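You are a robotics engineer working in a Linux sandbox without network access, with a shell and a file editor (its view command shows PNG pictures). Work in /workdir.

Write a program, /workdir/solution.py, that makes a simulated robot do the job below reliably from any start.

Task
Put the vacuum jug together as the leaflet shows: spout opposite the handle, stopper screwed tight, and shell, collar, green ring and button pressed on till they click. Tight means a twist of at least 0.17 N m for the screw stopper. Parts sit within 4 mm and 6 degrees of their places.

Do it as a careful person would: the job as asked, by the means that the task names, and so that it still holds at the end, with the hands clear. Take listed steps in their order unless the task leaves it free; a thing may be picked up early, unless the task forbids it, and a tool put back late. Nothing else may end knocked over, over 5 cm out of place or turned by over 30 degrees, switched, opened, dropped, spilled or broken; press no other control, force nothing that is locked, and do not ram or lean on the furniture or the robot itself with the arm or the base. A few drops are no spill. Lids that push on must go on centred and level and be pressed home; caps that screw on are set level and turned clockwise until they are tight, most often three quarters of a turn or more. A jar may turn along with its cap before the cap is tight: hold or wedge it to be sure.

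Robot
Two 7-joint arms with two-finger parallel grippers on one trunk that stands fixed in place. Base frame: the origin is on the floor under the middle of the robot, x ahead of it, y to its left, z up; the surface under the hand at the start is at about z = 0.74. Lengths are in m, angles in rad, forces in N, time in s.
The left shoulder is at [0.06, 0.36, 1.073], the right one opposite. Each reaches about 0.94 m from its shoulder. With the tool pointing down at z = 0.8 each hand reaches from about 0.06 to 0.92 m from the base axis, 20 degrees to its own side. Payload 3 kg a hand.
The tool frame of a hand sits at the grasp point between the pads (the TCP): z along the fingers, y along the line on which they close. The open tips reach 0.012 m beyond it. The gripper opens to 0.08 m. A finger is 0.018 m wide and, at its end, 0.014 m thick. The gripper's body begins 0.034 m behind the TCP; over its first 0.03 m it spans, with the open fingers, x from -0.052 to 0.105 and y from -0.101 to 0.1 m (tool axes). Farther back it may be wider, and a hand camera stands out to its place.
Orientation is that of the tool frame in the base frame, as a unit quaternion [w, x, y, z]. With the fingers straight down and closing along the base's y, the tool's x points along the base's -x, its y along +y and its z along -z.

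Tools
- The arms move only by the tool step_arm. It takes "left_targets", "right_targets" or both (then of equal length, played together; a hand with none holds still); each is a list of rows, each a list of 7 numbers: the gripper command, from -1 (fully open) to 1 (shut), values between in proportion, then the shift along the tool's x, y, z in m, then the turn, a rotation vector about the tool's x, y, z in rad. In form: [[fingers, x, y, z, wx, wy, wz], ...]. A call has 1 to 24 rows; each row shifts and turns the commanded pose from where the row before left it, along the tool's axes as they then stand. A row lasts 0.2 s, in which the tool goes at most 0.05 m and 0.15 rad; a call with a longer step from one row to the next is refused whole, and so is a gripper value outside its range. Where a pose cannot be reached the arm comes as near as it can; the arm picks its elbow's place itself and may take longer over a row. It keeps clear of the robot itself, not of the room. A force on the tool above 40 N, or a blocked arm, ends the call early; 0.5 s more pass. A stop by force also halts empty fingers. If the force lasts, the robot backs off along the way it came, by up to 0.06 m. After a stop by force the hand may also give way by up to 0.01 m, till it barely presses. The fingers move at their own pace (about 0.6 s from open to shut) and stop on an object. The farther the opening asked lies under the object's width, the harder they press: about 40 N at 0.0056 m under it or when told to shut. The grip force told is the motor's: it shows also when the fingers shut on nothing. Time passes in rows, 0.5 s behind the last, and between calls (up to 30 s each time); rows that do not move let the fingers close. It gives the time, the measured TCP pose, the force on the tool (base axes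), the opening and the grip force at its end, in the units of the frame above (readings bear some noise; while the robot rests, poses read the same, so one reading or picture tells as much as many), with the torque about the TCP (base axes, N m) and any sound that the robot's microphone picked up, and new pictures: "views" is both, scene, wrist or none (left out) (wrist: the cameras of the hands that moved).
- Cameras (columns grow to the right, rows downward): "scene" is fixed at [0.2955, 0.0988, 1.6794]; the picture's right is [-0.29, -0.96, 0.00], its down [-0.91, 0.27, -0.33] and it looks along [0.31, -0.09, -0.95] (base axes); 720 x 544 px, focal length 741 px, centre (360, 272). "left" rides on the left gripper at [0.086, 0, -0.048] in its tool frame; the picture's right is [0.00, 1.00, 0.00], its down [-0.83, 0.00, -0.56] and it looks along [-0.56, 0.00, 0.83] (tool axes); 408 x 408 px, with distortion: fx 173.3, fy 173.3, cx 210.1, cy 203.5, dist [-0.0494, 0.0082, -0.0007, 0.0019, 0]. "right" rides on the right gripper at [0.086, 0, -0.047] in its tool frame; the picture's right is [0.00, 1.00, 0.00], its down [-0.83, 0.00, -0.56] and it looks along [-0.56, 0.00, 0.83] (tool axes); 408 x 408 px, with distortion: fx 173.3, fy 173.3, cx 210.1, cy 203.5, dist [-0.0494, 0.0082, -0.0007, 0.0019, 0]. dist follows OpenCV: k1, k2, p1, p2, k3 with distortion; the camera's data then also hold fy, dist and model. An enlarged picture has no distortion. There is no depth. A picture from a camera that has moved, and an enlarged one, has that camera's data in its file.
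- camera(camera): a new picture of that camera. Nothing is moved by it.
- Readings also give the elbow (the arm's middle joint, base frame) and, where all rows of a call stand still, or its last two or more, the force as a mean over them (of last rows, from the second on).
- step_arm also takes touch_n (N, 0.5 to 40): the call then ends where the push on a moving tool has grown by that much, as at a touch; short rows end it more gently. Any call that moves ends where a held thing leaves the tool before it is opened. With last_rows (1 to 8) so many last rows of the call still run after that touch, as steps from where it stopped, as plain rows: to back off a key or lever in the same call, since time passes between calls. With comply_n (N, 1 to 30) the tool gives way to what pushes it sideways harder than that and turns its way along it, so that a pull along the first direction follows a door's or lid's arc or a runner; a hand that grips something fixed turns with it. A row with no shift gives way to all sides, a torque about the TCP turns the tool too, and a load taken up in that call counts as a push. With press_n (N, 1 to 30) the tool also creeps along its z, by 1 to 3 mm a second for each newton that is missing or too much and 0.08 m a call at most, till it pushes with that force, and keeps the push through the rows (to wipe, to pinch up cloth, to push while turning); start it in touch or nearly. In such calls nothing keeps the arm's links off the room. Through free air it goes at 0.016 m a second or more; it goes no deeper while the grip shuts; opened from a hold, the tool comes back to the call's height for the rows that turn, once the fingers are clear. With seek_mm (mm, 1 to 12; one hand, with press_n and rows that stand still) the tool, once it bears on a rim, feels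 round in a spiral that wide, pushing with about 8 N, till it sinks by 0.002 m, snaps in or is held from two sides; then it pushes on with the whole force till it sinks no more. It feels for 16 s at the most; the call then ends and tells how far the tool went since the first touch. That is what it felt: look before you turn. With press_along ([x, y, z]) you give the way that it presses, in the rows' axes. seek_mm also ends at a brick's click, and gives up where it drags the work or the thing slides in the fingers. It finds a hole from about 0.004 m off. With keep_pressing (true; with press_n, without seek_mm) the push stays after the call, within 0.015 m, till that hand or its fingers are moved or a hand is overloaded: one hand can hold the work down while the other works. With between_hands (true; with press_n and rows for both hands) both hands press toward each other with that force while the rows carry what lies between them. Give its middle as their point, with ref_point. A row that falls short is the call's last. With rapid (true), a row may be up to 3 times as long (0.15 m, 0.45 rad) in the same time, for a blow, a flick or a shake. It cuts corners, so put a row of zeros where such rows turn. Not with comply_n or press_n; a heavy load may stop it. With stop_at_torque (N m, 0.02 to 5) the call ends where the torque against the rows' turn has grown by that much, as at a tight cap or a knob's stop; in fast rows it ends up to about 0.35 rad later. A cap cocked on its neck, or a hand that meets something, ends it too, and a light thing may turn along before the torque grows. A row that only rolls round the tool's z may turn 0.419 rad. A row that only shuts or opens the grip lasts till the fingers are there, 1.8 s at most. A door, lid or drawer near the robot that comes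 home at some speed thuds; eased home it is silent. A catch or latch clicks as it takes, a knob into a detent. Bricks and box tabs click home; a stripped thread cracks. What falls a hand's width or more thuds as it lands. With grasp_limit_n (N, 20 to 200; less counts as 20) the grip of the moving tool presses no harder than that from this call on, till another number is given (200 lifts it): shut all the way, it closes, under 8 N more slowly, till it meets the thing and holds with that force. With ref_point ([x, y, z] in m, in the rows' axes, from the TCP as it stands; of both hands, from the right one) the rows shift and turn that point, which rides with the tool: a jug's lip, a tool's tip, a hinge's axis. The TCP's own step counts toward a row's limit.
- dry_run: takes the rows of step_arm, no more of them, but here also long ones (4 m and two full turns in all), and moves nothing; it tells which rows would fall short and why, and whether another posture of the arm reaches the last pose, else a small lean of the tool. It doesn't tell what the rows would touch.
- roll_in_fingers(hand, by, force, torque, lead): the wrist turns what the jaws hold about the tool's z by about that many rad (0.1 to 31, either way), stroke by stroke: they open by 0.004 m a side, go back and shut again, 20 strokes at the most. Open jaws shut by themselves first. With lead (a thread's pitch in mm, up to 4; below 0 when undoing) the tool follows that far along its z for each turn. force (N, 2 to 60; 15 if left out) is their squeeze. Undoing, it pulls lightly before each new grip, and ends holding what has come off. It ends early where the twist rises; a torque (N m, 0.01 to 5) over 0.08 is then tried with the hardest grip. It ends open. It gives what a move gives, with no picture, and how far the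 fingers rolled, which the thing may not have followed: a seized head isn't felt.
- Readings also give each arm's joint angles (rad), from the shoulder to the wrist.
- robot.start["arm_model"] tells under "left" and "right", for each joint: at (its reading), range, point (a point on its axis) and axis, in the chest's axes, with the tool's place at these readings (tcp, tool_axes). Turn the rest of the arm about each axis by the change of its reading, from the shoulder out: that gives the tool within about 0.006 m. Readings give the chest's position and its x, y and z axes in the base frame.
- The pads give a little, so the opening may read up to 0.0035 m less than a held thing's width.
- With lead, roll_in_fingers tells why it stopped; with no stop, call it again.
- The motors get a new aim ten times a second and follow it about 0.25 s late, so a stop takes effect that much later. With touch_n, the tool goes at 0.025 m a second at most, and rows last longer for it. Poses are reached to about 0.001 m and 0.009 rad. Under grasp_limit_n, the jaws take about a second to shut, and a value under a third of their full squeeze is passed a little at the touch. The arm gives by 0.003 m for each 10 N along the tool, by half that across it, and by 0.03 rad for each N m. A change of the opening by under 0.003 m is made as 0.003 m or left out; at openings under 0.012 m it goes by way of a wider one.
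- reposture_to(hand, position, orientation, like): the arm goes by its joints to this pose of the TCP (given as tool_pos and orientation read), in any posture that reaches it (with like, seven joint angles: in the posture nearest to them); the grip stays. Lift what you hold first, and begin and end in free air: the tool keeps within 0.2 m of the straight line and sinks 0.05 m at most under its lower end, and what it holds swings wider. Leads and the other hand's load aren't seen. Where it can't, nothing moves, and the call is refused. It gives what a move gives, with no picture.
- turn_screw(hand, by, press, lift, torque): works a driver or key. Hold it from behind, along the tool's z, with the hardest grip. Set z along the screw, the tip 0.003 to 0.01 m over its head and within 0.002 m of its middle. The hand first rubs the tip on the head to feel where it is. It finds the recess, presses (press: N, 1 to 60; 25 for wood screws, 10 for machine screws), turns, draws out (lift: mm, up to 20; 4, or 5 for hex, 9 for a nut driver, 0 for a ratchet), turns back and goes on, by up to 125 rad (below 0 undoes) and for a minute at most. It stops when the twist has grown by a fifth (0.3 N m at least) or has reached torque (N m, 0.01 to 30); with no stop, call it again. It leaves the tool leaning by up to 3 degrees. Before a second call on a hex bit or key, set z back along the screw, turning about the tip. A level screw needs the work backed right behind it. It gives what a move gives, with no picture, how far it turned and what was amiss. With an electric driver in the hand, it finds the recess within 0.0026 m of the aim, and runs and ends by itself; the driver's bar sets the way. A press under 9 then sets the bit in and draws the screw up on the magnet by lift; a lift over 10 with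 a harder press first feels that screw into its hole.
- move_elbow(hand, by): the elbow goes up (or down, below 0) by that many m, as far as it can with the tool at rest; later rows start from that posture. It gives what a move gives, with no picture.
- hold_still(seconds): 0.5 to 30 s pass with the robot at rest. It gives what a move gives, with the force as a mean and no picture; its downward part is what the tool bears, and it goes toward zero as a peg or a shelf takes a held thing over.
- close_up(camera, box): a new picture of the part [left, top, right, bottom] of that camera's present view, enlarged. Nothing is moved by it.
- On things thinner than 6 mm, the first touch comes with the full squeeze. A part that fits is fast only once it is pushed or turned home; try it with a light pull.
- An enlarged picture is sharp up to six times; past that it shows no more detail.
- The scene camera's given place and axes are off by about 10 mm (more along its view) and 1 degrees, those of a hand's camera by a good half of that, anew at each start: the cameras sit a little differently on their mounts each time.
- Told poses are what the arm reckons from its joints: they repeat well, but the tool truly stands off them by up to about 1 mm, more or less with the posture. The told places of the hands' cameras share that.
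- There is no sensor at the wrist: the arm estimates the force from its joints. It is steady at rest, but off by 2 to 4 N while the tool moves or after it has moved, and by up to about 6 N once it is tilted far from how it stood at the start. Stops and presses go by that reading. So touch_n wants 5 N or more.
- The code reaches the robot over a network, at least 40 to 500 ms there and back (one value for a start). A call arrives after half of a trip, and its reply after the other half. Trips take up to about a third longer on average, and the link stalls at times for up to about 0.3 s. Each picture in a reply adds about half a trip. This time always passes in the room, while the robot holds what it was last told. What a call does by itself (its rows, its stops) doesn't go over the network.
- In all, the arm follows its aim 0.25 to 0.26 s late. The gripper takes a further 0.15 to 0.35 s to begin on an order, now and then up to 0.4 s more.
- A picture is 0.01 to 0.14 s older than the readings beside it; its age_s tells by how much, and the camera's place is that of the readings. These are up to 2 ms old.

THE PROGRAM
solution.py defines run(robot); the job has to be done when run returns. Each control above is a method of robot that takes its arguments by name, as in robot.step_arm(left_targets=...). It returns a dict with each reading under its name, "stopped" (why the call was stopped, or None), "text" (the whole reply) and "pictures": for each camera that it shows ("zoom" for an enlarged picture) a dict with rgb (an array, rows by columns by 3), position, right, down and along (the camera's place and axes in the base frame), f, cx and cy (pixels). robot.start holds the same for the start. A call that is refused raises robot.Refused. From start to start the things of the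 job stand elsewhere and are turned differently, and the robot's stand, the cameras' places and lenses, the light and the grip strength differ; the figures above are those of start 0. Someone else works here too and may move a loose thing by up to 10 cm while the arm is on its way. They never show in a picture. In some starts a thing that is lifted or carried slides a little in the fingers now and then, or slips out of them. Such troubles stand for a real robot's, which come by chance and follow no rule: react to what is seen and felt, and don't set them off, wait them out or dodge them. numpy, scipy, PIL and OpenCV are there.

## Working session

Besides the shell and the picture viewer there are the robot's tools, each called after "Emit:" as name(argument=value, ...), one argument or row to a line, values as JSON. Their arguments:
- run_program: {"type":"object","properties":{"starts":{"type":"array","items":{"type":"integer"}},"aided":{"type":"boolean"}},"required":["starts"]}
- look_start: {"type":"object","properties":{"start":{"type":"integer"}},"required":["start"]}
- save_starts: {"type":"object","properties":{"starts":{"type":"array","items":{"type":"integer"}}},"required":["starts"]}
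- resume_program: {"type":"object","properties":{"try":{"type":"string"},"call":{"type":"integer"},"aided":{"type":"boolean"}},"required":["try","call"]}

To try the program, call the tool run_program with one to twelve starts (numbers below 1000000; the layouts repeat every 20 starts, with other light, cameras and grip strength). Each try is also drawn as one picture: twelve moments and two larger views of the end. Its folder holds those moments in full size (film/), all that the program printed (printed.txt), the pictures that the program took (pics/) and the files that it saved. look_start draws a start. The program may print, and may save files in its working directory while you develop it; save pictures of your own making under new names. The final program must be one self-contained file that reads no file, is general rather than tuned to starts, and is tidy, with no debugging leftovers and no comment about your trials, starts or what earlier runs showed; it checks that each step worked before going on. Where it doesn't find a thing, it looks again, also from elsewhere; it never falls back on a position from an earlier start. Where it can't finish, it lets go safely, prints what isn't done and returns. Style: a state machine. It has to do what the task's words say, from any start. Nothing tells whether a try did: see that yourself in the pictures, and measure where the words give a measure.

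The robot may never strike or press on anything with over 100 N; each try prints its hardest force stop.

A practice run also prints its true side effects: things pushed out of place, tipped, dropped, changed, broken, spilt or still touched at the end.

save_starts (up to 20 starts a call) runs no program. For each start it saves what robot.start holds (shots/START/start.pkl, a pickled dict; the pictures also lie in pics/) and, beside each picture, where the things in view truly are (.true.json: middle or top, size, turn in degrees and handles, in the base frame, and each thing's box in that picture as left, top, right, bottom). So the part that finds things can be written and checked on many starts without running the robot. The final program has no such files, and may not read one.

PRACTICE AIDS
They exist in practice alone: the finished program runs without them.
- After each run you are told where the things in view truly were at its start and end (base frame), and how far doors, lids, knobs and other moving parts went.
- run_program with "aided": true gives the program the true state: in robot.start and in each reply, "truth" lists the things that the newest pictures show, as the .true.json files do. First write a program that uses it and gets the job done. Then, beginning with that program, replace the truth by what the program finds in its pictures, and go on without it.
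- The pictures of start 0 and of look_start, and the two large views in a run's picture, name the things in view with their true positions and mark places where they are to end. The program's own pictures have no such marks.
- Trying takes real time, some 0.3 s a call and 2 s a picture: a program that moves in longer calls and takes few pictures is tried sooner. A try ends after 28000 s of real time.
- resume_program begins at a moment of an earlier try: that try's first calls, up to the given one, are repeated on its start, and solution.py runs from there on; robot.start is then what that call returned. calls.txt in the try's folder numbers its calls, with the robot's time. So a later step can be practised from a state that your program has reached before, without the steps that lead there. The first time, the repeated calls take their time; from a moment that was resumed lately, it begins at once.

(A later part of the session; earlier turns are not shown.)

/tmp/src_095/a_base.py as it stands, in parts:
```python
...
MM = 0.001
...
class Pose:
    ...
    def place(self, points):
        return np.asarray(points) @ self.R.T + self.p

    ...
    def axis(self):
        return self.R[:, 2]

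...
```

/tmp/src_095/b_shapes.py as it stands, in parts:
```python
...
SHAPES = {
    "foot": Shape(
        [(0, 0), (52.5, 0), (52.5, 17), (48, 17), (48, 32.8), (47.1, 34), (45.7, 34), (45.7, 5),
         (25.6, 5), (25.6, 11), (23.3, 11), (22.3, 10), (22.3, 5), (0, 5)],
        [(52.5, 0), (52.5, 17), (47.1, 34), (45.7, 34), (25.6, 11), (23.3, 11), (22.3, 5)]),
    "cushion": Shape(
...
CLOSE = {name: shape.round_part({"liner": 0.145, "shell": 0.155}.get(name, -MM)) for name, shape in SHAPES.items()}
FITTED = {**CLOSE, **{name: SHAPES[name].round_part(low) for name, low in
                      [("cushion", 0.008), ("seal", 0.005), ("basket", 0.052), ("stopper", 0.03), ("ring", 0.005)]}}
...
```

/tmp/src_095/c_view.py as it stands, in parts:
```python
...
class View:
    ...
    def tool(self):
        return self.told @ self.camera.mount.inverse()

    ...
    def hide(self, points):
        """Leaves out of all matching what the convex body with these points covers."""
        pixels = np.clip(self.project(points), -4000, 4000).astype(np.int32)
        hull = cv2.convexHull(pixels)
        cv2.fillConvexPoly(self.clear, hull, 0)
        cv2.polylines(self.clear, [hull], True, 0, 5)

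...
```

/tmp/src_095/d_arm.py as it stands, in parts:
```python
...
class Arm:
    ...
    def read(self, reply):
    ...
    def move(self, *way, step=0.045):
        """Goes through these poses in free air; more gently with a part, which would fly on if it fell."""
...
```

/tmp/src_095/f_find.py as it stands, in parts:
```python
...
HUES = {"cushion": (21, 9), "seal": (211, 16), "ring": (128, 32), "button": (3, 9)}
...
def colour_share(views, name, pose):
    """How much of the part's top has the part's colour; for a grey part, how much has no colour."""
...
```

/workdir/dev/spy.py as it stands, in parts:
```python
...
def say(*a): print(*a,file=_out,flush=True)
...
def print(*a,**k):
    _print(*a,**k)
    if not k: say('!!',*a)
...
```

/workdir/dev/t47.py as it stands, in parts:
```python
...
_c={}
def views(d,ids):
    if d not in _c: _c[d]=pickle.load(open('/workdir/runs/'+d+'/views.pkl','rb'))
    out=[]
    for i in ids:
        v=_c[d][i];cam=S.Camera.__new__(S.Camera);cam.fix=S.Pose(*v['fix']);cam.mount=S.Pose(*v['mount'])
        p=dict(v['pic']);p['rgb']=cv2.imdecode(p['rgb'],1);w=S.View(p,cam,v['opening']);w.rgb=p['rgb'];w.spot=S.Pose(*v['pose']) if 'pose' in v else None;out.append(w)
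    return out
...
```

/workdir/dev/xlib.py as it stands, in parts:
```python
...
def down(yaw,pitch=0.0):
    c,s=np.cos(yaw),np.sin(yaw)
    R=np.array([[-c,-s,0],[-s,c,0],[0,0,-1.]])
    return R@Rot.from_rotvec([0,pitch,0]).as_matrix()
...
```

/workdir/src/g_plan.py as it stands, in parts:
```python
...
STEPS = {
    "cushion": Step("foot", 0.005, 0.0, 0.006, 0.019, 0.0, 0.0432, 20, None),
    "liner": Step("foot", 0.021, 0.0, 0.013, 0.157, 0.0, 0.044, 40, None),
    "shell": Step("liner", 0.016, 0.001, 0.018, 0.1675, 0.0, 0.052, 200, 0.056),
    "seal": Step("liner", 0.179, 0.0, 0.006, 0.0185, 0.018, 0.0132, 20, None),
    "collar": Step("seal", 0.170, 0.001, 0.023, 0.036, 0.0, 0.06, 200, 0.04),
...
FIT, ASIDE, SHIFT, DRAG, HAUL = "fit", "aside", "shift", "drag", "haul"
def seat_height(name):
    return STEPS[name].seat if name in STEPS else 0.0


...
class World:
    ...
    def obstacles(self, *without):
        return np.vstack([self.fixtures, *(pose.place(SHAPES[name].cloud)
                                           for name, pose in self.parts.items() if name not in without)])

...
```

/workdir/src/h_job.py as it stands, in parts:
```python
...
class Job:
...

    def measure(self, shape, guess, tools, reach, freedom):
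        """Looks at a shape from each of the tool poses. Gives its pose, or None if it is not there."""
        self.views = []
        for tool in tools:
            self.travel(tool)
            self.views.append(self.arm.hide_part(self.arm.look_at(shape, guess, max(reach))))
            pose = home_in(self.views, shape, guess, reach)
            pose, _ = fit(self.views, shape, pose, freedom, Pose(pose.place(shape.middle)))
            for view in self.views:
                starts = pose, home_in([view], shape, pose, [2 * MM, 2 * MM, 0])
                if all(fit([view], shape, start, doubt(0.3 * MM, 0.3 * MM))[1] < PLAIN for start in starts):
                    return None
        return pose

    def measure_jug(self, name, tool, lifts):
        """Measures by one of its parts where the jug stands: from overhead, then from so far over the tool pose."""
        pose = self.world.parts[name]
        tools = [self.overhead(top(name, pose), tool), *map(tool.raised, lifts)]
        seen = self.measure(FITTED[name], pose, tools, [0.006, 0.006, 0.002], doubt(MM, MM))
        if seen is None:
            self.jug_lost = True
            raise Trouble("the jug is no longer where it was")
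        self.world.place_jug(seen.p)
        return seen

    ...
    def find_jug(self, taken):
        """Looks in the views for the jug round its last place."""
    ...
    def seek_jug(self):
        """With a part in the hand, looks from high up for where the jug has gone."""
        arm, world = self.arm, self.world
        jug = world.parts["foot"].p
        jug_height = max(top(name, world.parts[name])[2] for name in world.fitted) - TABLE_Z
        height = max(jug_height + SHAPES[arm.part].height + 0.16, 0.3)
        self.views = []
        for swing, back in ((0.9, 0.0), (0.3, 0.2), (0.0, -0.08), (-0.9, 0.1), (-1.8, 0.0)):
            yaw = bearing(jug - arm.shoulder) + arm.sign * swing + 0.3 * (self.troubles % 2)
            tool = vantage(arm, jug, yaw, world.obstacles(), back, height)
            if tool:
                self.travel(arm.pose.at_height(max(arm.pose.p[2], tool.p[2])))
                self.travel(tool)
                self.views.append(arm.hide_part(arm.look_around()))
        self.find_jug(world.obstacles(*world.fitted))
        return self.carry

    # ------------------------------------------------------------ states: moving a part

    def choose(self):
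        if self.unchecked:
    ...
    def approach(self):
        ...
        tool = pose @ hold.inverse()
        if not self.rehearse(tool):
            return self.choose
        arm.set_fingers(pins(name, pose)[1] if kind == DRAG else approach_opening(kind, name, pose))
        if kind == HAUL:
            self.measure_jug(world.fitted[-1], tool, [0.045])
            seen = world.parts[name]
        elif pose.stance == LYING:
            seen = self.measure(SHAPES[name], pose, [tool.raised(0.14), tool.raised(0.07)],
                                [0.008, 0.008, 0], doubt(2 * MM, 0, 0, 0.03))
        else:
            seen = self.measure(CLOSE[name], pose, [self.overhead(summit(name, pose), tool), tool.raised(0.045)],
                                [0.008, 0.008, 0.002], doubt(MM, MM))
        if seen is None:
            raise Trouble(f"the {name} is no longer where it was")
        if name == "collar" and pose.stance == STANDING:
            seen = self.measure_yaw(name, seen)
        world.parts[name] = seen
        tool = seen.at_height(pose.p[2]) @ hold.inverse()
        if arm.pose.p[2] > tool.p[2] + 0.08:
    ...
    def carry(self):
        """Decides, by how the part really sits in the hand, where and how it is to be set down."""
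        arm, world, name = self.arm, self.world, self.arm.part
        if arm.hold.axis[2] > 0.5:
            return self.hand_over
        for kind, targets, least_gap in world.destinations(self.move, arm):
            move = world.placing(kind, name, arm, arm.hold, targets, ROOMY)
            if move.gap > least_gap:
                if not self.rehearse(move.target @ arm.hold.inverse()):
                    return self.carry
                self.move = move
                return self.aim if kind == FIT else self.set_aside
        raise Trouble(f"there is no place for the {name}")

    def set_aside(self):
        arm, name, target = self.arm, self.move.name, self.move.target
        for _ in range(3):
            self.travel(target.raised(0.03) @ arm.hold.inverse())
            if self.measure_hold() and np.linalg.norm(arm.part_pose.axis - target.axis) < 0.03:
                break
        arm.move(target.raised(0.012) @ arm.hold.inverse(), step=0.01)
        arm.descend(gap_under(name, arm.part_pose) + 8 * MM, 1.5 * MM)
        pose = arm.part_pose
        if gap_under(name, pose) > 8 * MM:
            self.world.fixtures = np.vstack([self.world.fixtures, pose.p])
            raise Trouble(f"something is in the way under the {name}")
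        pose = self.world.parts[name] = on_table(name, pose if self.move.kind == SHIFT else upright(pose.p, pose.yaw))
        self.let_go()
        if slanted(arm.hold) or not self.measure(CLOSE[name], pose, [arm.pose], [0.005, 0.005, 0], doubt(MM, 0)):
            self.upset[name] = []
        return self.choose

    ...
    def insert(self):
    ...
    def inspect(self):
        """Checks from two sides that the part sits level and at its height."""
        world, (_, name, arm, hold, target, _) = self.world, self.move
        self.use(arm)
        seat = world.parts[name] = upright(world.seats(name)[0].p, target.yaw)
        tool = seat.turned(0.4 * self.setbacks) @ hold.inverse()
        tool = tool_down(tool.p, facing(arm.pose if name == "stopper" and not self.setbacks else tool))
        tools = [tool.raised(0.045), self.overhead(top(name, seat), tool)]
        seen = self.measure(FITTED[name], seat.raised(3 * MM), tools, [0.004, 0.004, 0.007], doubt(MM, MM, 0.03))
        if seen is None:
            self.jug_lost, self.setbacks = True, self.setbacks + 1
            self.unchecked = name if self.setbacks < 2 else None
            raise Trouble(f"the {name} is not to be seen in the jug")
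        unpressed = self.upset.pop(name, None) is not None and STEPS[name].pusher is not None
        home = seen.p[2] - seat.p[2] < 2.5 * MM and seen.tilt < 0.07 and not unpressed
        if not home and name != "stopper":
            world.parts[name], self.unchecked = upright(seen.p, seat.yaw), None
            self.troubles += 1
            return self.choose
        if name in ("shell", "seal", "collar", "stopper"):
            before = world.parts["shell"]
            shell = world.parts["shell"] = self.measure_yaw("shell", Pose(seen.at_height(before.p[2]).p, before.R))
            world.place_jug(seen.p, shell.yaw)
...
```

```bash
cd /workdir && cat src/f_find.py && cat dev/load.py dev/spy.py dev/mk.py
```

```text
# ---------------------------------------------------------------- finding things

WORKPLACE = np.array([[0.2, -0.54], [0.86, 0.42]])
HUES = {"cushion": (21, 9), "seal": (211, 16), "ring": (128, 32), "button": (3, 9)}
SEARCH_ORDER = ["seal", "ring", "button", "cushion", "shell", "liner", "collar", "stopper", "basket"]
HANDLE_ROLL = 2.06

# How a part may lie: the tilts of its axis, each with how far from its base it is then gripped.
TIPPED = {
    "cushion": {1.571: 0.012},
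    "liner": {1.571: 0.1575},
    "shell": {1.571: 0.1694},
    "seal": {1.571: 0.011, np.pi: -0.0005},
    "collar": {1.571: 0.026, np.pi: 0.01},
    "basket": {1.459: 0.068},
    "stopper": {1.571: 0.027, 1.232: 0.027, np.pi: 0.019},
    "ring": {1.571: 0.01, np.pi: -0.0035},
    "button": {1.0: 0.014, 1.571: 0.014, np.pi: 0.007},
}


def resting(name, middle, yaw, tilt):
    """A part on the table with its axis tilted toward yaw."""
    R = turn_z(yaw) @ turn([0, tilt, 0])
    return on_table(name, Pose(middle - R @ SHAPES[name].middle, R))


def cells(area, size):
    """The middles of the squares that cover an area of the table, in rows and columns."""
    steps = [np.arange(low + size / 2, high + size / 2 - 1e-6, size) for low, high in area.T]
    x, y = np.meshgrid(*steps, indexing="ij")
    return np.stack([x, y, np.full_like(x, TABLE_Z)], -1)


def best_views(views, point, count):
    """The nearest views that show this point."""
    shown = [view for view in views if view.clear[view.index(view.project(point))]]
    return sorted(shown, key=lambda view: np.linalg.norm(view.pose.p - point))[:count]


def scan(views, shape, poses_at, area, size, step):
    """The shape's best match in each square of the area, the likeliest first."""
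    found = []
    for middle in cells(area, size).reshape(-1, 3):
        near = best_views(views, middle, 4)
        if near:
            found.append(best_match(near, shape, poses_at(middle), grid(step, [size / 2, size / 2, 0]), step))
    return [pose for pose, _ in sorted(found, key=lambda match: -match[1])]


def colour_share(views, name, pose):
    """How much of the part's top has the part's colour; for a grey part, how much has no colour."""
    shape = SHAPES[name]
    top = circle(shape.radius - 4 * MM, shape.height - MM, 5 * MM)[0]
    shares = []
    for view in views:
        hsv, seen = view.colours(pose.place(top))
        hue, slack = HUES.get(name, (0, 0))
        right = (np.abs((hsv[:, 0] - hue + 180) % 360 - 180) < slack) & (hsv[:, 1] > 0.2) if slack else hsv[:, 1] < 0.45
        shares += right[seen].tolist()
    return np.mean(shares) if shares else 0.0


def find_leaflet(views):
    area = np.array([[0.5, -0.4], [1.1, 0.4]])
    found = scan(views, LEAFLET, lambda p: [upright(p, yaw) for yaw in np.arange(-0.6, 0.61, 0.06)], area, 0.2, 0.01)
    poses = [pose.turned(by) for pose in found[:3] for by in (-0.03, 0, 0.03)]
    return best_match(views, LEAFLET, poses, grid(0.005, [0.015, 0.015, 0]), 0.006)[0]


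def find_part(views, name, taken, area=WORKPLACE, step=4 * MM, base=0.0, may_lie=False):
    """The likeliest pose of a part in the area, or None.

    taken: points that other things take up. base: how high over the table the part stands.
    """
    whole, body = SHAPES[name], SHAPES[name].round_part()
    searches = [scan(views, body, lambda p: [upright(p + base * UP)], area, 15 * step, step)]
    for tilt in [tilt for tilt in TIPPED.get(name, ()) if may_lie and tilt < 3][:1]:
        coarse = max(body.span / 8, 5 * MM)
        searches.append(scan(views, body, lambda p: [resting(name, p, yaw, tilt) for yaw in angles(24)],
                             area, 0.17, coarse))
    rated = []
    for found in searches:
        enough = len(rated) + 12
        for pose in found:
            middle, lies = pose.place(body.middle), pose.stance == LYING
            near = best_views(views, middle, 5)
            if len(rated) == enough:
                break
            occupied = np.hypot(*(taken - middle).T[:2]).min() < 0.8 * body.radius
            if not near or occupied or colour_share(near, name, pose) < 0.3:
                continue
            shape = whole if lies and name == "shell" else body
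            if lies:
                poses = [resting(name, middle, bearing(pose.axis) + by, pose.tilt).turned(roll)
                         for by in np.arange(-0.15, 0.16, 0.05) for roll in (HANDLE_ROLL, -HANDLE_ROLL)]
                pose, _ = best_match(near, shape, poses, grid(0.003, [0.012, 0.012, 0]), 0.003)
            pose, quality = fit(near, shape, pose, doubt(step, 0, 0, 0.03 * lies), Pose(middle))
            shown = agreement(near, body, pose, np.zeros((1, 3)), 0.7 * step, 3)[0]
            rated.append(((quality + shown) / 2 * min(1, len(near) / 2), pose))
    score, pose = max(rated, key=lambda match: match[0], default=(0, None))
    if score < 0.3:
        return None
    if whole.rods and pose.stance == STANDING:
        pose, _ = turned_to_fit(best_views(views, pose.place(body.middle), 5), whole, pose, np.pi)
    return pose


def borne_out(views, shape, pose):
    """How well the views, each on its own, show the shape at about this pose."""
    return np.mean([fit([view], shape, home_in([view], shape, pose, [2 * MM, 2 * MM, 0]),
                        doubt(0.5 * MM, 0.5 * MM, 0.01, 0.01), Pose(pose.place(shape.middle)))[1] for view in views])


def find_stance(views, name, middle):
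    """How a part stands, lies or leans on something near this point, by enlarged views; and how well that fits."""
    body, rated = SHAPES[name].round_part(), []
    leanings = [0.25] + [np.pi - 0.25] * (np.pi in TIPPED[name])
    for tilt in (0.0, *TIPPED[name], *leanings):
        turned, free = 0 < tilt < np.pi, tilt in leanings
        at, yaw = middle, 0.0
        for step, reach, turns in ((2.5 * MM, 0.018, angles(36)), (MM, 0.003, np.arange(-0.12, 0.13, 0.03))):
            poses = [resting(name, at, yaw + by, tilt) for by in (turns if turned else [0.0])]
            pose, _ = best_match(views, body, poses, grid(step, [reach, reach, 0]), step, 10)
            at, yaw = pose.place(body.middle), bearing(pose.axis)
        for _ in range(1 + 2 * free):
            pose, _ = fit(views, body, pose, doubt(MM, 2 * MM * free, 0.06 * free, 0.03 * turned), Pose(at))
        rated.append((pose, borne_out(views, body, pose) - 0.1 * free))
    return max(rated, key=lambda match: match[1])


def find_perch(views, name, spot):
    """How a part that has fallen on the jug rests there, near this point; and how well that fits."""
    shape, middle, rated = FITTED[name], SHAPES[name].middle, []
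    step = min(SHAPES[name].span / 10, 3 * MM)
    shifts = spot + middle + grid(step, [7 * step, 7 * step, max(0.018, 0.4 * shape.height)])
    for tilt in np.arange(0, 1.7, 0.15):
        poses = [Pose(R=turn_z(yaw) @ turn([0, tilt, 0])) @ Pose(-middle) for yaw in angles(int(30 * np.sin(tilt)) + 1)]
        matches = [best_match(views, shape, [pose], shifts, step, 12) for pose in poses]
        for pose, _ in sorted(matches, key=lambda match: -match[1])[:3]:
            for _ in range(3):
                pose = home_in(views, shape, pose, [2 * MM] * 3)
                pose, _ = fit(views, shape, pose, doubt(MM, MM, 0.06), Pose(pose.place(shape.middle)))
            rated.append((pose, borne_out(views, shape, pose) * (colour_share(views, name, pose) > 0.5)))
    return max(rated, key=lambda match: match[1])


class TableMap:
    """Where the table is bare, and where things stand on it that are no part of the job."""
    AREA = np.array([[0.1, -0.85], [1.1, 0.6]])
    CELL = 0.005
    SLICE, TALLEST = 0.085, 0.175

    def __init__(self, views, parts, known):
        """The views must hide the known things, whose points are given.

        Uneven light shifts the table's tint, so more of that is allowed if the table seems to end too soon.
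        """
        self.cells = cells(self.AREA, self.CELL)
        among = np.vstack([line(a.p, b.p, 0.01) for a, b in itertools.combinations(parts, 2)])
        among[:, 2] = TABLE_Z
        beside_known = cKDTree(known[:, :2]).query(self.cells[..., :2], distance_upper_bound=0.015)[0] < 1
        for most_tint in (0.035, 0.06):
            plain = [self.like_table(view, among, most_tint) for view in views]
            bare, seen = self.votes(views, plain, 0.0)
            table = max(self.patches((bare > seen / 3) | beside_known, 13), key=np.sum)
            rows, cols = (np.flatnonzero(table.sum(axis) > 40) for axis in (1, 0))
            self.outline = self.cells[rows[[0, -1]], cols[[0, -1]], :2]
            if self.outline[0, 1] < WORKPLACE[0, 1] - 0.1:
                break
        whole = cv2.morphologyEx(table.astype(np.uint8), cv2.MORPH_CLOSE, np.ones((5, 5), np.uint8))
        self.room = np.minimum(cv2.distanceTransform(whole, cv2.DIST_L2, 3) * self.CELL, self.margin(self.cells))
        bare, seen = self.votes(views, plain, self.SLICE)
        self.foreign = np.zeros((0, 3))
        for patch in self.patches((bare == 0) & (seen >= 2) & ~beside_known & (self.margin(self.cells) > 0.12), 4):
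            if patch.sum() > 300:
                solid = cv2.erode(cv2.dilate(patch.astype(np.uint8), np.ones((11, 11))), np.ones((9, 9)))
                wall = self.cells[solid > cv2.erode(solid, np.ones((3, 3)))][::2]
                roof = self.cells[::3, ::3][solid[::3, ::3] > 0] + self.TALLEST * UP
                walls = [wall + z * UP for z in np.linspace(0.03, self.TALLEST, 8)]
                self.foreign = np.vstack([self.foreign, roof, *walls])

    @staticmethod
    def patches(mask, least_width):
        wide = cv2.morphologyEx(mask.astype(np.uint8), cv2.MORPH_OPEN, np.ones((least_width,) * 2, np.uint8))
        count, labels = cv2.connectedComponents(wide)
        return [labels == label for label in range(1, count)]

    @staticmethod
    def like_table(view, among, most_tint):
        at = view.index(view.project(among))
        samples = view.tone[at][view.clear[at] > 0]
        if len(samples) < 50:
            return None
        ratio = np.log(view.tone / np.median(samples, axis=0))
        light = ratio.mean(2)
        tint = np.abs(ratio - light[..., None]).max(2)
        rough = np.linalg.norm(np.concatenate(view.slopes(), 2), axis=2)
        return (tint < most_tint) & (np.abs(light + 0.05) < 0.3) & (cv2.blur(rough, (3, 3)) < 2.5 * view.faint)

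    def votes(self, views, plain, height):
        """For each cell: how many views show the table behind it, and how many show it at all."""
        bare = seen = 0
        for view, mask in zip(views, plain):
            if mask is not None:
                at = view.index(view.project(self.cells + height * UP))
                bare, seen = bare + (mask[at] & view.clear[at]), seen + view.clear[at]
        return bare, seen

    def margin(self, points):
        """How far inside the table's edge the points lie."""
        return np.minimum(points[..., :2] - self.outline[0], self.outline[1] - points[..., :2]).min(-1)

# ---------------------------------------------------------------- dev loader
def load_job(r,path):
    d=pickle.load(open(path,'rb'));P=lambda x:Pose(*x)
    st=r.start
    if not st.get('pictures') or set(st['pictures'])<{'left','right'} or 'left' not in st['pictures'] or 'right' not in st['pictures']:
        pics={k:r.camera(camera=k)['pictures'][k] for k in('left','right')}
        o=r.hold_still(seconds=.5);o['pictures']=pics;r.start=o
    j=Job(r);w=j.world
    w.parts={k:P(p) for k,p in d['parts'].items()};w.fitted=d['fitted'];w.fixtures=d['fixtures']
    w.table=TableMap.__new__(TableMap);w.table.__dict__.update(d['table']);w.table.cells=cells(TableMap.AREA,TableMap.CELL)
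    for a,(fix,mount,f,bias,part,hold) in zip(j.arms,d['arms']):
        a.camera.fix,a.camera.mount,a.camera.calibrated,a.fingers,a.bias,a.part,a.hold=P(fix),P(mount),True,f,bias,part,P(hold);a.read(r.start);a.width=STEPS[part].width if part else 0.
    j.arm=j.arms[d['arm']];m=d['move']
    j.move=m and Move({True:FIT,False:ASIDE}.get(m[4],m[4]),m[0],j.arms[m[1]],P(m[2]),m[3] and P(m[3]),m[5]);j.unchecked=d['unchecked']
    for k,v in d.get('extra',{}).items(): setattr(j,k,v)
    for a,h in zip(j.arms,d.get('heard',[])): a.heard=h
    return j

# ---------------------------------------------------------------- dev spy
import pickle, time as _time, traceback
np.set_printoptions(suppress=True, precision=2, linewidth=200)
_out=open('log.txt','w')
def say(*a): print(*a,file=_out,flush=True)
def mm(v): return (np.asarray(v)*1e3).round(1)
class Spy:
    def __init__(s,robot): s.robot=robot;s.start=robot.start;s.n=0;s.Refused=robot.Refused;s.t=0;s.pic=None
    def __getattr__(s,k):
        def call(**a):
            s.n+=1;o=getattr(s.robot,k)(**a);s.t=o.get('t',s.t)
            for h in ('left','right'):
                if k!='dry_run' and (h+'_targets' in a or a.get('hand')==h): _joints.append((s.n,h,o[h+'_tool_pos'],o[h+'_orientation'],o[h+'_elbow'],o[h+'_joint angles']))
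            if o.get('pictures'): s.pic=list(o['pictures'].values())[0]
            odd=[l[:230] for l in o['text'].split('\n') if not l.startswith(('left_','right_','left ','right ','chest','t:','stops so far'))]
            if k=='move_elbow': pass
            elif k=='dry_run':
                if 'every row is in reach' not in o['text']: say('      # DRY',s.n,o['text'][:400])
            elif k not in('close_up','camera') and odd:
                h='left' if 'left_targets' in a else 'right';say('      #',s.n,'touch' if 'changed by as much' in odd[0] and len(odd)==1 else [x.replace('; the commanded pose is now the measured one','') for x in odd],'z%.1f F%.1f w%.1f'%(o[h+'_tool_pos'][2]*1e3-740,o[h+'_force'][2],o[h+'_grip_width']*1e3))
            return o
        return call
_views=[];_q=[];_joints=[]
_view=Arm.view
def view(s,picture):
    v=_view(s,picture);v.idx=len(_views)
    _views.append(dict(pic={k:(cv2.imencode('.jpg',x,[1,97,cv2.IMWRITE_JPEG_SAMPLING_FACTOR,cv2.IMWRITE_JPEG_SAMPLING_FACTOR_444])[1] if k=='rgb' else x) for k,x in picture.items()},hand=s.side,opening=s.opening,call=s.robot.n,
        fix=(s.camera.fix.p,s.camera.fix.R),mount=(s.camera.mount.p,s.camera.mount.R),held=s.part and (s.part,s.hold.p.copy(),s.hold.R)))
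    return v
Arm.view=view
_look=Arm.look_at
def look_at(s,shape,pose,margin):
    v=_look(s,shape,pose,margin);_views[-1].update(name=[k for k,x in SHAPES.items() if x.outline is shape.outline][0],zone=shape.zone,pose=(pose.p,pose.R));return v
Arm.look_at=look_at
_fit=fit
def fit(*a,**k):
    r=_fit(*a,**k);_q.append(r[1]);return r
def wrapm(cls,name,before=None,after=None):
    f=getattr(cls,name)
    def g(s,*a,**k):
        del _q[:];b=before and before(s,*a,**k);r=f(s,*a,**k)
        if after: after(s,b,r,*a,**k)
        return r
    g.__name__=name;setattr(cls,name,g)
def qs(n=4): return 'q '+' '.join('%.2f'%x for x in _q[-n:])+' v%d'%(len(_views)-1)
wrapm(Job,'measure',None,lambda s,b,r,sh,g,*a:say('   measure',_views[-1]['name'],r and '%s z%.1f tilt %.3f'%(mm(r.p-g.p),r.p[2]*1e3-740,r.tilt),qs(5)))
wrapm(Job,'measure_yaw',None,lambda s,b,r,n,g,*a:say('   yaw',n,'%.1f d%.1f'%(np.degrees(r.yaw),np.degrees(wrap(r.yaw-g.yaw))),qs(2)))
wrapm(Job,'measure_hold',lambda s:s.arm.hold,lambda s,b,r:say('   hold',mm(s.arm.hold.place(CLOSE[s.arm.part].middle)-b.place(CLOSE[s.arm.part].middle)),mm(turn_of(s.arm.hold.R@b.R.T)),'w%.1f'%(s.arm.opening*1e3),qs(3)))
wrapm(Job,'line_up',None,lambda s,b,r,g:say('   lined',mm(s.arm.part_pose.p-g.p),mm(s.arm.part_pose.axis-g.axis)[:2]))
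_play=Arm.play
def play(s,rows,**o):
    _play(s,rows,**o)
    if o.get('keep_pressing'): _out.write(' %.2f/%.1f/%.0f'%(s.twist,s.pose.p[2]*1e3-740,s.push))
Arm.play=play
wrapm(Arm,"unwind",None,lambda s,b,r,g:say('   UNWIND',s.side,s.pose.p,np.round(s.joints,2)))
wrapm(Job,'let_go',lambda s:s.robot.n,lambda s,b,r:say('   letgo calls',s.robot.n-b,'w%.1f of %.1f'%(s.arm.opening*1e3,s.arm.width*1e3)))
wrapm(Job,'grip_anew',None,lambda s,b,r,g:say('   regrip w%.1f'%(s.arm.opening*1e3),mm(s.arm.pose.p-g.p)))
wrapm(Job,'push_home',lambda s,m:(s.robot.n,s.arm.pose.p[2]),lambda s,b,r,m:say('   push',s.robot.n-b[0],'dz',mm(s.arm.pose.p[2]-b[1]),s.latched-s.latched_before,'F%.1f'%s.arm.push))
_desc=Arm.descend
def descend(s,d,st):
    r=_desc(s,d,st);say('   descend',mm(d),'short',mm(r),'F%.1f'%s.push);return r
Arm.descend=descend
_cal=calibrate
def calibrate(cam,views,foot):
    r=_cal(cam,views,foot);say('   cal',mm(cam.fix.p),mm(turn_of(cam.fix.R)),mm(r[0].p),r[1],'of',len(views),qs(len(views)));return r
_fs=find_stance
def find_stance(views,name,middle):
    p,q=_fs(views,name,middle);say('   stance',name,'tilt %.2f q %.2f'%(p.tilt,q),mm(p.place(SHAPES[name].middle)),'yaw %.0f'%np.degrees(p.yaw),'v%d'%(len(_views)-1));return p,q
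_fp=find_perch
def find_perch(views,name,seat):
    t=_time.process_time();p,q=_fp(views,name,seat);say('   perch',name,'tilt %.2f q %.2f'%(p.tilt,q),mm(p.p-seat),'n%d v%d %.0fs'%(len(views),len(_views)-1,_time.process_time()-t));return p,q
def pk(x): return (x.p,x.R)
def dump(s):
    w=s.world;m=s.move
    pickle.dump(dict(n=s.robot.n,parts={k:pk(p) for k,p in w.parts.items()},fitted=w.fitted,fixtures=w.fixtures,table=w.table and {k:v for k,v in w.table.__dict__.items() if k!='cells'},arm=s.arms.index(s.arm),
      move=m and (m.name,s.arms.index(m.arm),pk(m.hold),m.target and pk(m.target),m.kind,m.gap),unchecked=s.unchecked,extra=dict(upset=s.upset,troubles=s.troubles,twists=s.twists,latched_before=s.latched_before),heard=[a.heard for a in s.arms],
      arms=[(pk(a.camera.fix),pk(a.camera.mount),a.fingers,a.bias,a.part,pk(a.hold)) for a in s.arms]),open('state_%03d.pkl'%s.robot.n,'wb'))
def enter(name):
    def f(s):
        m=s.move
        say('%s c%d t%.0f'%(name,s.robot.n,s.robot.t),*([m.name,m.arm.side,'fits' if m.kind==FIT else m.kind+str(m.target.p[:2]),'gap %d'%(m.gap*1e3),'lean %.2f'%np.arccos(np.clip(-m.hold.axis[2],-1,1))] if name in('approach','aim','set_aside') else []))
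        if name in('choose','aim'): dump(s)
    return f
for _n in 'survey calibrate locate examine hand_over seek_jug choose approach drag haul carry set_aside aim sleeve insert press screw release inspect mend recover finish'.split():
    wrapm(Job,_n,enter(_n),(lambda s,b,r:say('   ',' '.join('%s%s%s'%(k[:4],mm(p.place(SHAPES[k].middle)[:2]).round().astype(int),'/'*int(p.tilt>.5)) for k,p in s.world.parts.items()))) if _n=='locate' else None)
_print=print
def print(*a,**k):
    _print(*a,**k)
    if not k: say('!!',*a)
def run(robot):
    r=Spy(robot)
    try: Job(r).run()
    finally:
        import resource;_print('calls',r.n,'MB',resource.getrusage(0).ru_maxrss>>10);pickle.dump(_joints,open('joints.pkl','wb'));pickle.dump(_views,open('views.pkl','wb'))
import sys,glob,os
src='\n'.join(open(f).read().rstrip('\n')+'\n' for f in sorted(glob.glob('/workdir/src/[a-z]_*.py')) if os.path.basename(f)[0]<=sys.argv[1])
open('/workdir/solution.py','w').write(src+''.join('\n'+open(f).read() for f in sys.argv[2:]))
```

```bash
cd /workdir && cat src/a_base.py; cat dev/x44.py; ls runs | tail -32 | tr '\n' ' '; ls runs/*/views.pkl | wc -l;  ls runs/*/log.txt | wc -l; du -sh runs; df -h . | tail -1
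```

```text
"""Assembles the vacuum jug.

The parts are found with the hand cameras by matching their known shapes. A state
machine then takes them through the leaflet's steps and checks each one.
Lengths are in m and angles in rad, save for the outlines of the parts (mm).
"""
import copy
import itertools
from collections import Counter, namedtuple

import cv2
import numpy as np
from scipy.optimize import least_squares
from scipy.spatial import cKDTree
from scipy.spatial.transform import Rotation

MM = 0.001
TABLE_Z = 0.74
UP = np.array([0.0, 0.0, 1.0])
STANDING, LYING, UPSIDE_DOWN = "standing", "lying", "upside down"


class Trouble(Exception):
    """A step cannot go on as it was planned."""


# ---------------------------------------------------------------- geometry

def turn(vector):
    return Rotation.from_rotvec(vector).as_matrix()


def turn_z(angle):
    return turn(angle * UP)


def turn_of(matrix):
    return Rotation.from_matrix(matrix).as_rotvec()


def unit(vector):
    return vector / np.maximum(np.linalg.norm(vector, axis=-1, keepdims=True), 1e-12)


def wrap(angle):
    return (angle + np.pi) % (2 * np.pi) - np.pi


def bearing(vector):
    return float(np.arctan2(vector[1], vector[0]))


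def heading(angle):
    return np.array([np.cos(angle), np.sin(angle), 0.0])


def angles(count):
    return np.arange(count) * 2 * np.pi / count


def turn_between(a, b):
    """The least turn that takes direction a to direction b."""
    normal = np.cross(a, b)
    return turn(unit(normal) * np.arctan2(np.linalg.norm(normal), a @ b))


def apart(a, b):
    """Distance of two points as seen from above."""
    return float(np.hypot(a[0] - b[0], a[1] - b[1]))


class Pose:
    def __init__(self, p=(0, 0, 0), R=np.eye(3)):
        self.p = np.array(p, float)
        self.R = np.array(R, float)

    def __matmul__(self, other):
        return Pose(self.p + self.R @ other.p, self.R @ other.R)

    def inverse(self):
        return Pose(-self.R.T @ self.p, self.R.T)

    def place(self, points):
        return np.asarray(points) @ self.R.T + self.p

    def local(self, points):
        return (np.asarray(points) - self.p) @ self.R

    def raised(self, by):
        return Pose(self.p + by * UP, self.R)

    def at_height(self, z):
        return self.raised(z - self.p[2])

    def turned(self, by):
        return Pose(self.p, self.R @ turn_z(by))

    @property
    def axis(self):
        return self.R[:, 2]

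    @property
    def yaw(self):
        return bearing(self.R[:, 0])

    @property
    def tilt(self):
        return float(np.arccos(np.clip(self.axis[2], -1, 1)))

    @property
    def stance(self):
        return STANDING if self.tilt < 0.6 else LYING if self.tilt < 2.6 else UPSIDE_DOWN


def upright(p, yaw=0.0):
    return Pose(p, turn_z(yaw))


def tool_down(p, yaw, pitch=0.0):
    """Tool pose with the fingers down and the hand camera facing along yaw."""
    return Pose(p, turn_z(yaw) @ np.diag([-1.0, 1.0, -1.0]) @ turn([0, pitch, 0]))


def facing(tool):
    return bearing(tool.R[:, 1]) - np.pi / 2

MOST_TIME=9000
def run(robot):
    import glob
    r=Spy(robot)
    f,name=('/workdir/runs/092_start313/state_551.pkl','basket') if robot.start['t']<1200 else ('/workdir/runs/092_start305/state_886.pkl','button')
    j=load_job(r,f)
    j.troubles=2;j.jug_lost=False;j.upset={name:[]};j.move=None;j.unchecked=None
    for a in j.arms: a.set_fingers(a.opening);a.bias=np.zeros(3);a.read(r.start)
    j.arm=min(j.arms,key=lambda a:apart(a.pose.p,j.world.parts['foot'].p))
    try: j.run()
    finally: pickle.dump(_joints,open('joints.pkl','wb'));pickle.dump(_views,open('views.pkl','wb'))
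095_start400 095_start401 095_start402 095_start403 095_start404 095_start405 095_start406 095_start407 096_start405 097_start408 097_start409 097_start410 097_start411 097_start412 097_start413 097_start414 097_start415 098_start412 099_start402 099_start403 100_start416 100_start417 100_start418 100_start419 100_start420 100_start421 101_start422 101_start423 101_start424 101_start425 101_start426 101_start427 122
132
9.3G	runs
/dev/vda        252G   11G   71G  14% /
```

```bash
cd /workdir && cat > dev/t50.py <<'E'
import glob,re,collections
import numpy as np
rows=[]
for f in sorted(glob.glob('runs/0[6-9]*/log.txt')):
    name=None;state=None
    for l in open(f):
        m=re.match(r'(approach|aim|set_aside) c\d+ t\d+ (\w+)',l)
        if m: name=m[2]
        if re.match(r'\w',l): state=l.split()[0]
        m=re.match(r'\s+hold \[(.*?)\] \[(.*?)\] w([\d.]+) q (.*?) v(\d+)',l)
        if m and m[4].strip():
            rows.append((f.split('/')[1],name,state,np.array(m[1].split(),float),np.array(m[2].split(),float),float(m[3]),list(map(float,m[4].split())),int(m[5])))
print(len(rows))
for n in 'cushion liner shell seal collar basket stopper ring button'.split():
    r=[x for x in rows if x[1]==n]
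    q=np.array([x[6][0] for x in r]);dz=np.array([x[3][2] for x in r])
    print(n,len(r),'q pct',np.percentile(q,[0,1,5,25,50]).round(2),'dz pct',np.percentile(dz,[0,1,50,95,99,100]).round(1))
print()
for x in rows:
    if (abs(x[3][2])>4 or x[6][0]<0.4) and x[1]!='shell': print(x[0],x[1],x[2],x[3],x[4],x[5],x[6],x[7])
E
python3 dev/t50.py | cut -c1-170 | head -120; cat dev/t47.py | head -30
```

```text
1920
cushion 194 q pct [0.25 0.26 0.34 0.41 0.44] dz pct [-0.5 -0.4 -0.   0.1  0.5  5.1]
liner 256 q pct [0.63 0.66 0.74 0.85 0.88] dz pct [-0.4 -0.4  0.   0.2  1.   2.5]
shell 363 q pct [0.27 0.54 0.61 0.75 0.91] dz pct [-1.9 -0.8  0.   1.6  2.9  6.6]
seal 176 q pct [0.19 0.28 0.54 0.65 0.73] dz pct [-3.4 -2.   0.   0.4  2.4  6.4]
collar 204 q pct [0.54 0.57 0.62 0.69 0.72] dz pct [-1.7 -0.5  0.   0.2  0.4  1. ]
basket 201 q pct [0.54 0.68 0.78 0.85 0.87] dz pct [-1.2 -0.8  0.   0.3  3.3  6.7]
stopper 181 q pct [0.19 0.22 0.51 0.71 0.74] dz pct [-5.3 -1.   0.   0.3  2.1  2.8]
ring 166 q pct [0.5  0.61 0.74 0.79 0.81] dz pct [-0.8 -0.7 -0.   0.1  0.3  5.1]
button 179 q pct [0.37 0.45 0.49 0.56 0.61] dz pct [-1.2 -0.7  0.   0.2  2.2  3.1]

062_start118 stopper hand_over [0. 0. 0.] [0. 0. 0.] 50.9 [0.19, 0.33] 67
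062_start118 stopper set_aside [0. 0. 0.] [0. 0. 0.] 50.9 [0.21, 0.31] 68
062_start118 stopper set_aside [ 0.  -2.5 -5.3] [7.  1.6 0. ] 50.9 [0.22, 0.35] 69
065_start118 seal set_aside [-1.5  0.6  1.3] [ 14.4 -82.5  -4.5] 11.8 [0.29, 0.86] 3
067_start137 cushion approach [ 0.   0.  -0.4] [-0. -0.  0.] 41.0 [0.26] 48
067_start137 cushion set_aside [0.  0.  0.1] [-0. -0.  0.] 41.0 [0.35] 49
067_start137 ring set_aside [ 0.  -0.1  5.1] [0.2 1.1 0. ] 44.5 [0.82] 53
067_start139 cushion approach [-0.   0.   0.2] [-0.  0.  0.] 41.3 [0.38] 53
067_start139 cushion set_aside [-0. -0.  0.] [-0.  0.  0.] 41.3 [0.39] 54
067_start139 cushion approach [-0.  -0.   0.5] [-0.  0.  0.] 41.3 [0.38] 69
068_start140 cushion approach [-0.  -0.  -0.1] [ 0. -0.  0.] 40.7 [0.38] 46
068_start142 seal approach [0. 0. 0.] [0. 0. 0.] 12.0 [0.19, 0.26] 65
068_start142 seal set_aside [-0.  -1.5 -3.4] [-15.5  -9.5   0. ] 12.0 [0.27, 0.31] 66
068_start144 cushion approach [-0.   0.  -0.4] [-0. -0. -0.] 40.6 [0.34] 32
068_start145 cushion approach [-0.  -0.   0.1] [ 0.  0. -0.] 40.9 [0.3] 28
068_start146 cushion approach [-0.   0.  -0.2] [ 0. -0. -0.] 40.9 [0.36] 28
074_start140 basket approach [-2.5 -1.4  6.7] [ -2.5 419.2  -6.4] 6.9 [0.56] 2
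077_start166 button hand_over [ 0.   0.2 -0.3] [ 3. 13. -0.] 26.6 [0.37, 0.55] 272
078_start173 cushion insert [ 0.  -0.   5.1] [ 0.  0. -0.] 40.3 [0.4] 45
080_start209 cushion approach [-0.   0.   0.4] [0. 0. 0.] 40.7 [0.38] 28
080_start211 cushion approach [ 0.  -0.   0.1] [0. 0. 0.] 40.8 [0.36] 33
080_start211 cushion insert [ 0. -0. -0.] [ 0. -0.  0.] 40.8 [0.27] 36
080_start213 cushion approach [-0.  -0.  -0.3] [-0.  0. -0.] 40.9 [0.34] 33
080_start213 cushion insert [-0.  -0.  -0.1] [-0.  0. -0.] 40.9 [0.38] 36
080_start213 cushion insert [-0. -0.  0.] [-0.  0. -0.] 40.9 [0.39] 38
080_start213 seal insert [-0.  -0.   5.8] [ -1.2 -10.2  -0. ] 11.2 [0.83] 90
080_start214 cushion approach [-0.  -0.  -0.2] [ 0.  0. -0.] 41.0 [0.33] 37
080_start214 cushion insert [-0. -0.  0.] [-0.  0. -0.] 41.0 [0.39] 41
081_start220 cushion approach [-0.  -0.  -0.3] [-0. -0.  0.] 40.9 [0.36] 38
081_start223 cushion approach [-0.  -0.  -0.4] [-0.  0. -0.] 41.0 [0.35] 38
081_start227 cushion approach [-0.  -0.  -0.3] [-0.  0. -0.] 40.8 [0.39] 28
082_start228 cushion insert [-0.  0. -0.] [ 0.  0. -0.] 41.1 [0.37] 41
082_start236 seal insert [-0.   0.2  6.4] [ 19.7 -10.5  -0. ] 11.0 [0.66] 83
082_start236 basket insert [-0.  -0.3  4.4] [ 8.8 -9.6  0. ] 6.6 [0.86] 107
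082_start237 cushion approach [-0.  -0.  -0.1] [-0. -0.  0.] 40.7 [0.37] 24
090_start313 cushion approach [-0.  -0.  -0.1] [-0. -0.  0.] 40.9 [0.34] 33
091_start305 cushion approach [-0.   0.  -0.3] [ 0.  0. -0.] 41.0 [0.36] 28
092_start313 cushion approach [-0.  -0.  -0.1] [0. 0. 0.] 40.6 [0.34] 33
092_start313 cushion approach [-0.  -0.   0.3] [ 0. -0.  0.] 40.9 [0.34] 59
092_start313 cushion insert [-0. -0. -0.] [ 0. -0.  0.] 40.9 [0.34] 62
096_start405 cushion approach [ 0. -0.  0.] [-0.  0. -0.] 41.1 [0.31] 28
096_start405 cushion insert [ 0.  -0.  -0.2] [-0. -0.  0.] 41.1 [0.26] 31
096_start405 cushion insert [ 0. -0.  0.] [-0. -0.  0.] 41.1 [0.25] 32
096_start405 cushion insert [ 0. -0.  0.] [-0. -0.  0.] 41.1 [0.27] 33
096_start405 cushion insert [ 0. -0.  0.] [-0. -0.  0.] 41.1 [0.27] 34
import pickle,glob,numpy as np,sys,cv2,time
sys.dont_write_bytecode=True
src=''.join(open(f).read() for f in sorted(glob.glob('/workdir/src/[a-h]_*.py')));S=type(sys)('s');exec(src,S.__dict__)
_c={}
def views(d,ids):
    if d not in _c: _c[d]=pickle.load(open('/workdir/runs/'+d+'/views.pkl','rb'))
    out=[]
    for i in ids:
        v=_c[d][i];cam=S.Camera.__new__(S.Camera);cam.fix=S.Pose(*v['fix']);cam.mount=S.Pose(*v['mount'])
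        p=dict(v['pic']);p['rgb']=cv2.imdecode(p['rgb'],1);w=S.View(p,cam,v['opening']);w.rgb=p['rgb'];w.spot=S.Pose(*v['pose']) if 'pose' in v else None;out.append(w)
    return out
def draw(vs,shape,pose,size=400):
    row=[]
    for v in vs:
        im=cv2.resize(v.rgb,None,fx=2,fy=2,interpolation=cv2.INTER_CUBIC)
        im[cv2.resize(v.clear,None,fx=2,fy=2)==0]//=2
        for x in v.edges_of(shape,pose,5)[1]: cv2.circle(im,tuple(np.round(x*2+.5).astype(int)),2,(255,255,0),-1)
        row.append(cv2.resize(im,(size,size),interpolation=cv2.INTER_AREA))
    return np.hstack(row)
CASES=[('092_start313',56,'cushion'),('092_start313',149,'collar'),('092_start313',191,'basket'),('092_start305',53,'cushion'),('092_start305',181,'stopper')]+[('092_start305',i,'button') for i in (263,282,295,308,321,372)]
if __name__=='__main__':
    rows=[]
    for k,(d,i,n) in enumerate(CASES):
        vs=views(d,[i-2,i-1,i]);t=time.time();p,q=S.find_perch(vs,n,vs[0].spot.p+max(.015,.4*S.SHAPES[n].height)*S.UP)
        print(n,'tilt %.2f q %.2f'%(p.tilt,q),((p.p-vs[0].spot.p)*1e3).round(1),p.place(S.SHAPES[n].middle).round(4),'%.0fs'%(time.time()-t))
        if k in (2,5,6): rows.append(draw(vs,S.FITTED[n],p))
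    cv2.imwrite('/workdir/v/p.png',np.vstack(rows)[...,::-1])
```

```bash
cd /workdir && cat > dev/t51.py <<'E'
import sys;sys.path.insert(0,'dev')
import t47,glob,re,pickle,numpy as np,collections
S=t47.S
res=collections.defaultdict(list);low=collections.defaultdict(list)
for f in sorted(glob.glob('runs/0[7-9]*/views.pkl')):
    d=f.split('/')[1];t47._c.clear()
    state=None
    for l in open(f.replace('views.pkl','log.txt')):
        if re.match(r'\w',l): state=l.split()[0]
        m=re.match(r'\s+measure (\w+) \[(.*?)\] z([-\d.]+) tilt ([\d.]+) q (.*?) v(\d+)',l)
        if not m: continue
        n,i=m[1],int(m[6])
        if state=='inspect': low[n].append(float(m[3])-S.seat_height(n)*1e3)
        if n in S.HUES:
            k=1 if state=='set_aside' else 2
            vs=t47.views(d,range(i-k+1,i+1))
            raw=t47._c[d]
            for v,j in zip(vs,range(i-k+1,i+1)):
                h=raw[j]['held']
                if h: v.hide((v.tool@S.Pose(h[1],h[2])).place(S.SHAPES[h[0]].hull))
            p=S.Pose(vs[-1].spot.p+np.array(m[2].split(),float)*1e-3,vs[-1].spot.R)
            res[n,state].append((round(S.colour_share(vs,n,p),2),d,i))
for k,r in sorted(res.items()): print(k,len(r),np.median([x[0] for x in r]),sorted(r)[:3])
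for k,r in low.items(): print(k,len(r),np.percentile(r,[0,2,50,98,100]).round(1))
E
time python3 dev/t51.py
```

```text
('button', 'approach') 55 1.0 [(np.float64(0.79), '094_start305', 115), (np.float64(0.88), '080_start209', 145), (np.float64(0.88), '092_start305', 247)]
('button', 'inspect') 34 1.0 [(np.float64(0.83), '080_start209', 152), (np.float64(0.88), '082_start238', 150), (np.float64(0.92), '080_start215', 136)]
('button', 'set_aside') 4 0.96 [(np.float64(0.83), '077_start166', 274), (np.float64(0.92), '080_start214', 34), (np.float64(1.0), '078_start173', 64)]
('cushion', 'approach') 46 1.0 [(np.float64(1.0), '075_start149', 27), (np.float64(1.0), '075_start157', 23), (np.float64(1.0), '077_start166', 76)]
('cushion', 'inspect') 33 1.0 [(np.float64(1.0), '075_start149', 35), (np.float64(1.0), '075_start157', 31), (np.float64(1.0), '077_start166', 168)]
('ring', 'aim') 35 1.0 [(np.float64(0.98), '079_start169', 8), (np.float64(1.0), '074_start140', 48), (np.float64(1.0), '075_start149', 210)]
('ring', 'approach') 51 1.0 [(np.float64(1.0), '074_start140', 35), (np.float64(1.0), '075_start149', 146), (np.float64(1.0), '076_start157', 32)]
('ring', 'inspect') 34 1.0 [(np.float64(1.0), '074_start140', 43), (np.float64(1.0), '075_start149', 154), (np.float64(1.0), '076_start157', 39)]
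('ring', 'mend') 2 1.0 [(np.float64(1.0), '079_start169', 1), (np.float64(1.0), '079_start169', 3)]
('ring', 'set_aside') 7 1.0 [(np.float64(1.0), '077_start166', 109), (np.float64(1.0), '080_start210', 36), (np.float64(1.0), '080_start213', 30)]
('seal', 'aim') 35 1.0 [(np.float64(1.0), '075_start149', 102), (np.float64(1.0), '075_start157', 95), (np.float64(1.0), '077_start166', 225)]
('seal', 'approach') 46 1.0 [(np.float64(1.0), '075_start149', 77), (np.float64(1.0), '075_start157', 68), (np.float64(1.0), '077_start166', 63)]
('seal', 'inspect') 33 1.0 [(np.float64(1.0), '075_start149', 85), (np.float64(1.0), '075_start157', 76), (np.float64(1.0), '077_start166', 218)]
('seal', 'set_aside') 5 1.0 [(np.float64(1.0), '080_start212', 33), (np.float64(1.0), '081_start222', 28), (np.float64(1.0), '081_start224', 28)]
basket 34 [-0.7 -0.4  0.2  0.9  1. ]
stopper 35 [-0.3 -0.2  0.2  0.6  0.7]
ring 34 [-0.3 -0.2  0.2  0.9  1. ]
button 34 [-0.5 -0.4  0.4  1.7  1.8]
cushion 33 [-0.2 -0.2  0.2  2.   4. ]
liner 32 [-0.8 -0.6  0.1  0.5  0.5]
shell 32 [-0.4 -0.2  0.2  0.9  1. ]
seal 33 [-0.7 -0.4  0.2  0.8  0.9]
collar 34 [-1.4 -1.2 -0.6  0.4  0.9]
real	0m9.176s
user	0m7.793s
sys	0m0.967s
```

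```bash
cd /workdir && cp -r src /tmp/src_097 && python3 - <<'E'
p='src/h_job.py';s=open(p).read()
def rep(a,b):
    global s
    assert s.count(a)==1,(s.count(a),a);s=s.replace(a,b)
rep('''    def measure(self, shape, guess, tools, reach, freedom):
        """Looks at a shape from each of the tool poses. Gives its pose, or None if it is not there."""
        self.views = []
''','''    def measure(self, name, shapes, guess, tools, reach, freedom):
        """Looks at a part from each of the tool poses. Gives its pose, or None if shape or colour is not there."""
        self.views, shape = [], shapes[name]
''')
rep('''                    return None
        return pose

    def measure_jug''','''                    return None
        return None if name in HUES and colour_share(self.views, name, pose) < 0.4 else pose

    def measure_jug''')
rep("self.measure(FITTED[name], pose, tools,","self.measure(name, FITTED, pose, tools,")
rep("self.measure(SHAPES[name], pose,","self.measure(name, SHAPES, pose,")
rep("self.measure(CLOSE[name], pose, [self.overhead","self.measure(name, CLOSE, pose, [self.overhead")
rep("self.measure(CLOSE[name], pose, [arm.pose]","self.measure(name, CLOSE, pose, [arm.pose]")
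rep("self.measure(FITTED[name], seat.raised","self.measure(name, FITTED, seat.raised")
rep("home = seen.p[2] - seat.p[2] < 2.5 * MM","home = abs(seen.p[2] - seat.p[2]) < 2.5 * MM")
rep('''        """With a part in the hand, looks from high up for where the jug has gone."""''',
'''        """With a part in the hand, looks from high up for where the jug has gone, or the seal that lay loose on it."""''')
rep('''        self.find_jug(world.obstacles(*world.fitted))
        return self.carry
''','''        self.find_jug(world.obstacles(*world.fitted))
        if world.fitted[-1] == "seal" and colour_share(self.views, "seal", world.parts["seal"]) < 0.3:
            self.upset[world.fitted.pop()] = []
            self.move = self.move._replace(kind=ASIDE, target=None)
        return self.carry
''')
rep('''        """Decides, by how the part really sits in the hand, where and how it is to be set down."""
        arm, world, name = self.arm, self.world, self.arm.part
        if arm.hold.axis[2] > 0.5:
            return self.hand_over
''','''        """Decides, by how the part really sits in the hand, where and how it is to be set down.

        One that has slid nearly out of the fingers is not taken to the jug like that.
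        """
        arm, world, name = self.arm, self.world, self.arm.part
        if arm.hold.axis[2] > 0.5:
            return self.hand_over
        if self.move.kind == FIT and arm.hold.p[2] > STEPS[name].grasp + 0.01:
            self.move = self.move._replace(kind=ASIDE, target=None)
''')
open(p,'w').write(s)
p='dev/spy.py';s=open(p).read()
rep("lambda s,b,r,sh,g,*a:say('   measure'","lambda s,b,r,n,sh,g,*a:say('   measure'")
open(p,'w').write(s)
E
python3 dev/mk.py h dev/spy.py; awk 'length>120' src/*.py; grep -n "self.measure(" src/*.py
```

```text
src/h_job.py:151:        seen = self.measure(name, FITTED, pose, tools, [0.006, 0.006, 0.002], doubt(MM, MM))
src/h_job.py:464:            seen = self.measure(name, SHAPES, pose, [tool.raised(0.14), tool.raised(0.07)],
src/h_job.py:467:            seen = self.measure(name, CLOSE, pose, [self.overhead(summit(name, pose), tool), tool.raised(0.045)],
src/h_job.py:576:        if slanted(arm.hold) or not self.measure(name, CLOSE, pose, [arm.pose], [0.005, 0.005, 0], doubt(MM, 0)):
src/h_job.py:708:        seen = self.measure(name, FITTED, seat.raised(3 * MM), tools, [0.004, 0.004, 0.007], doubt(MM, MM, 0.03))
```

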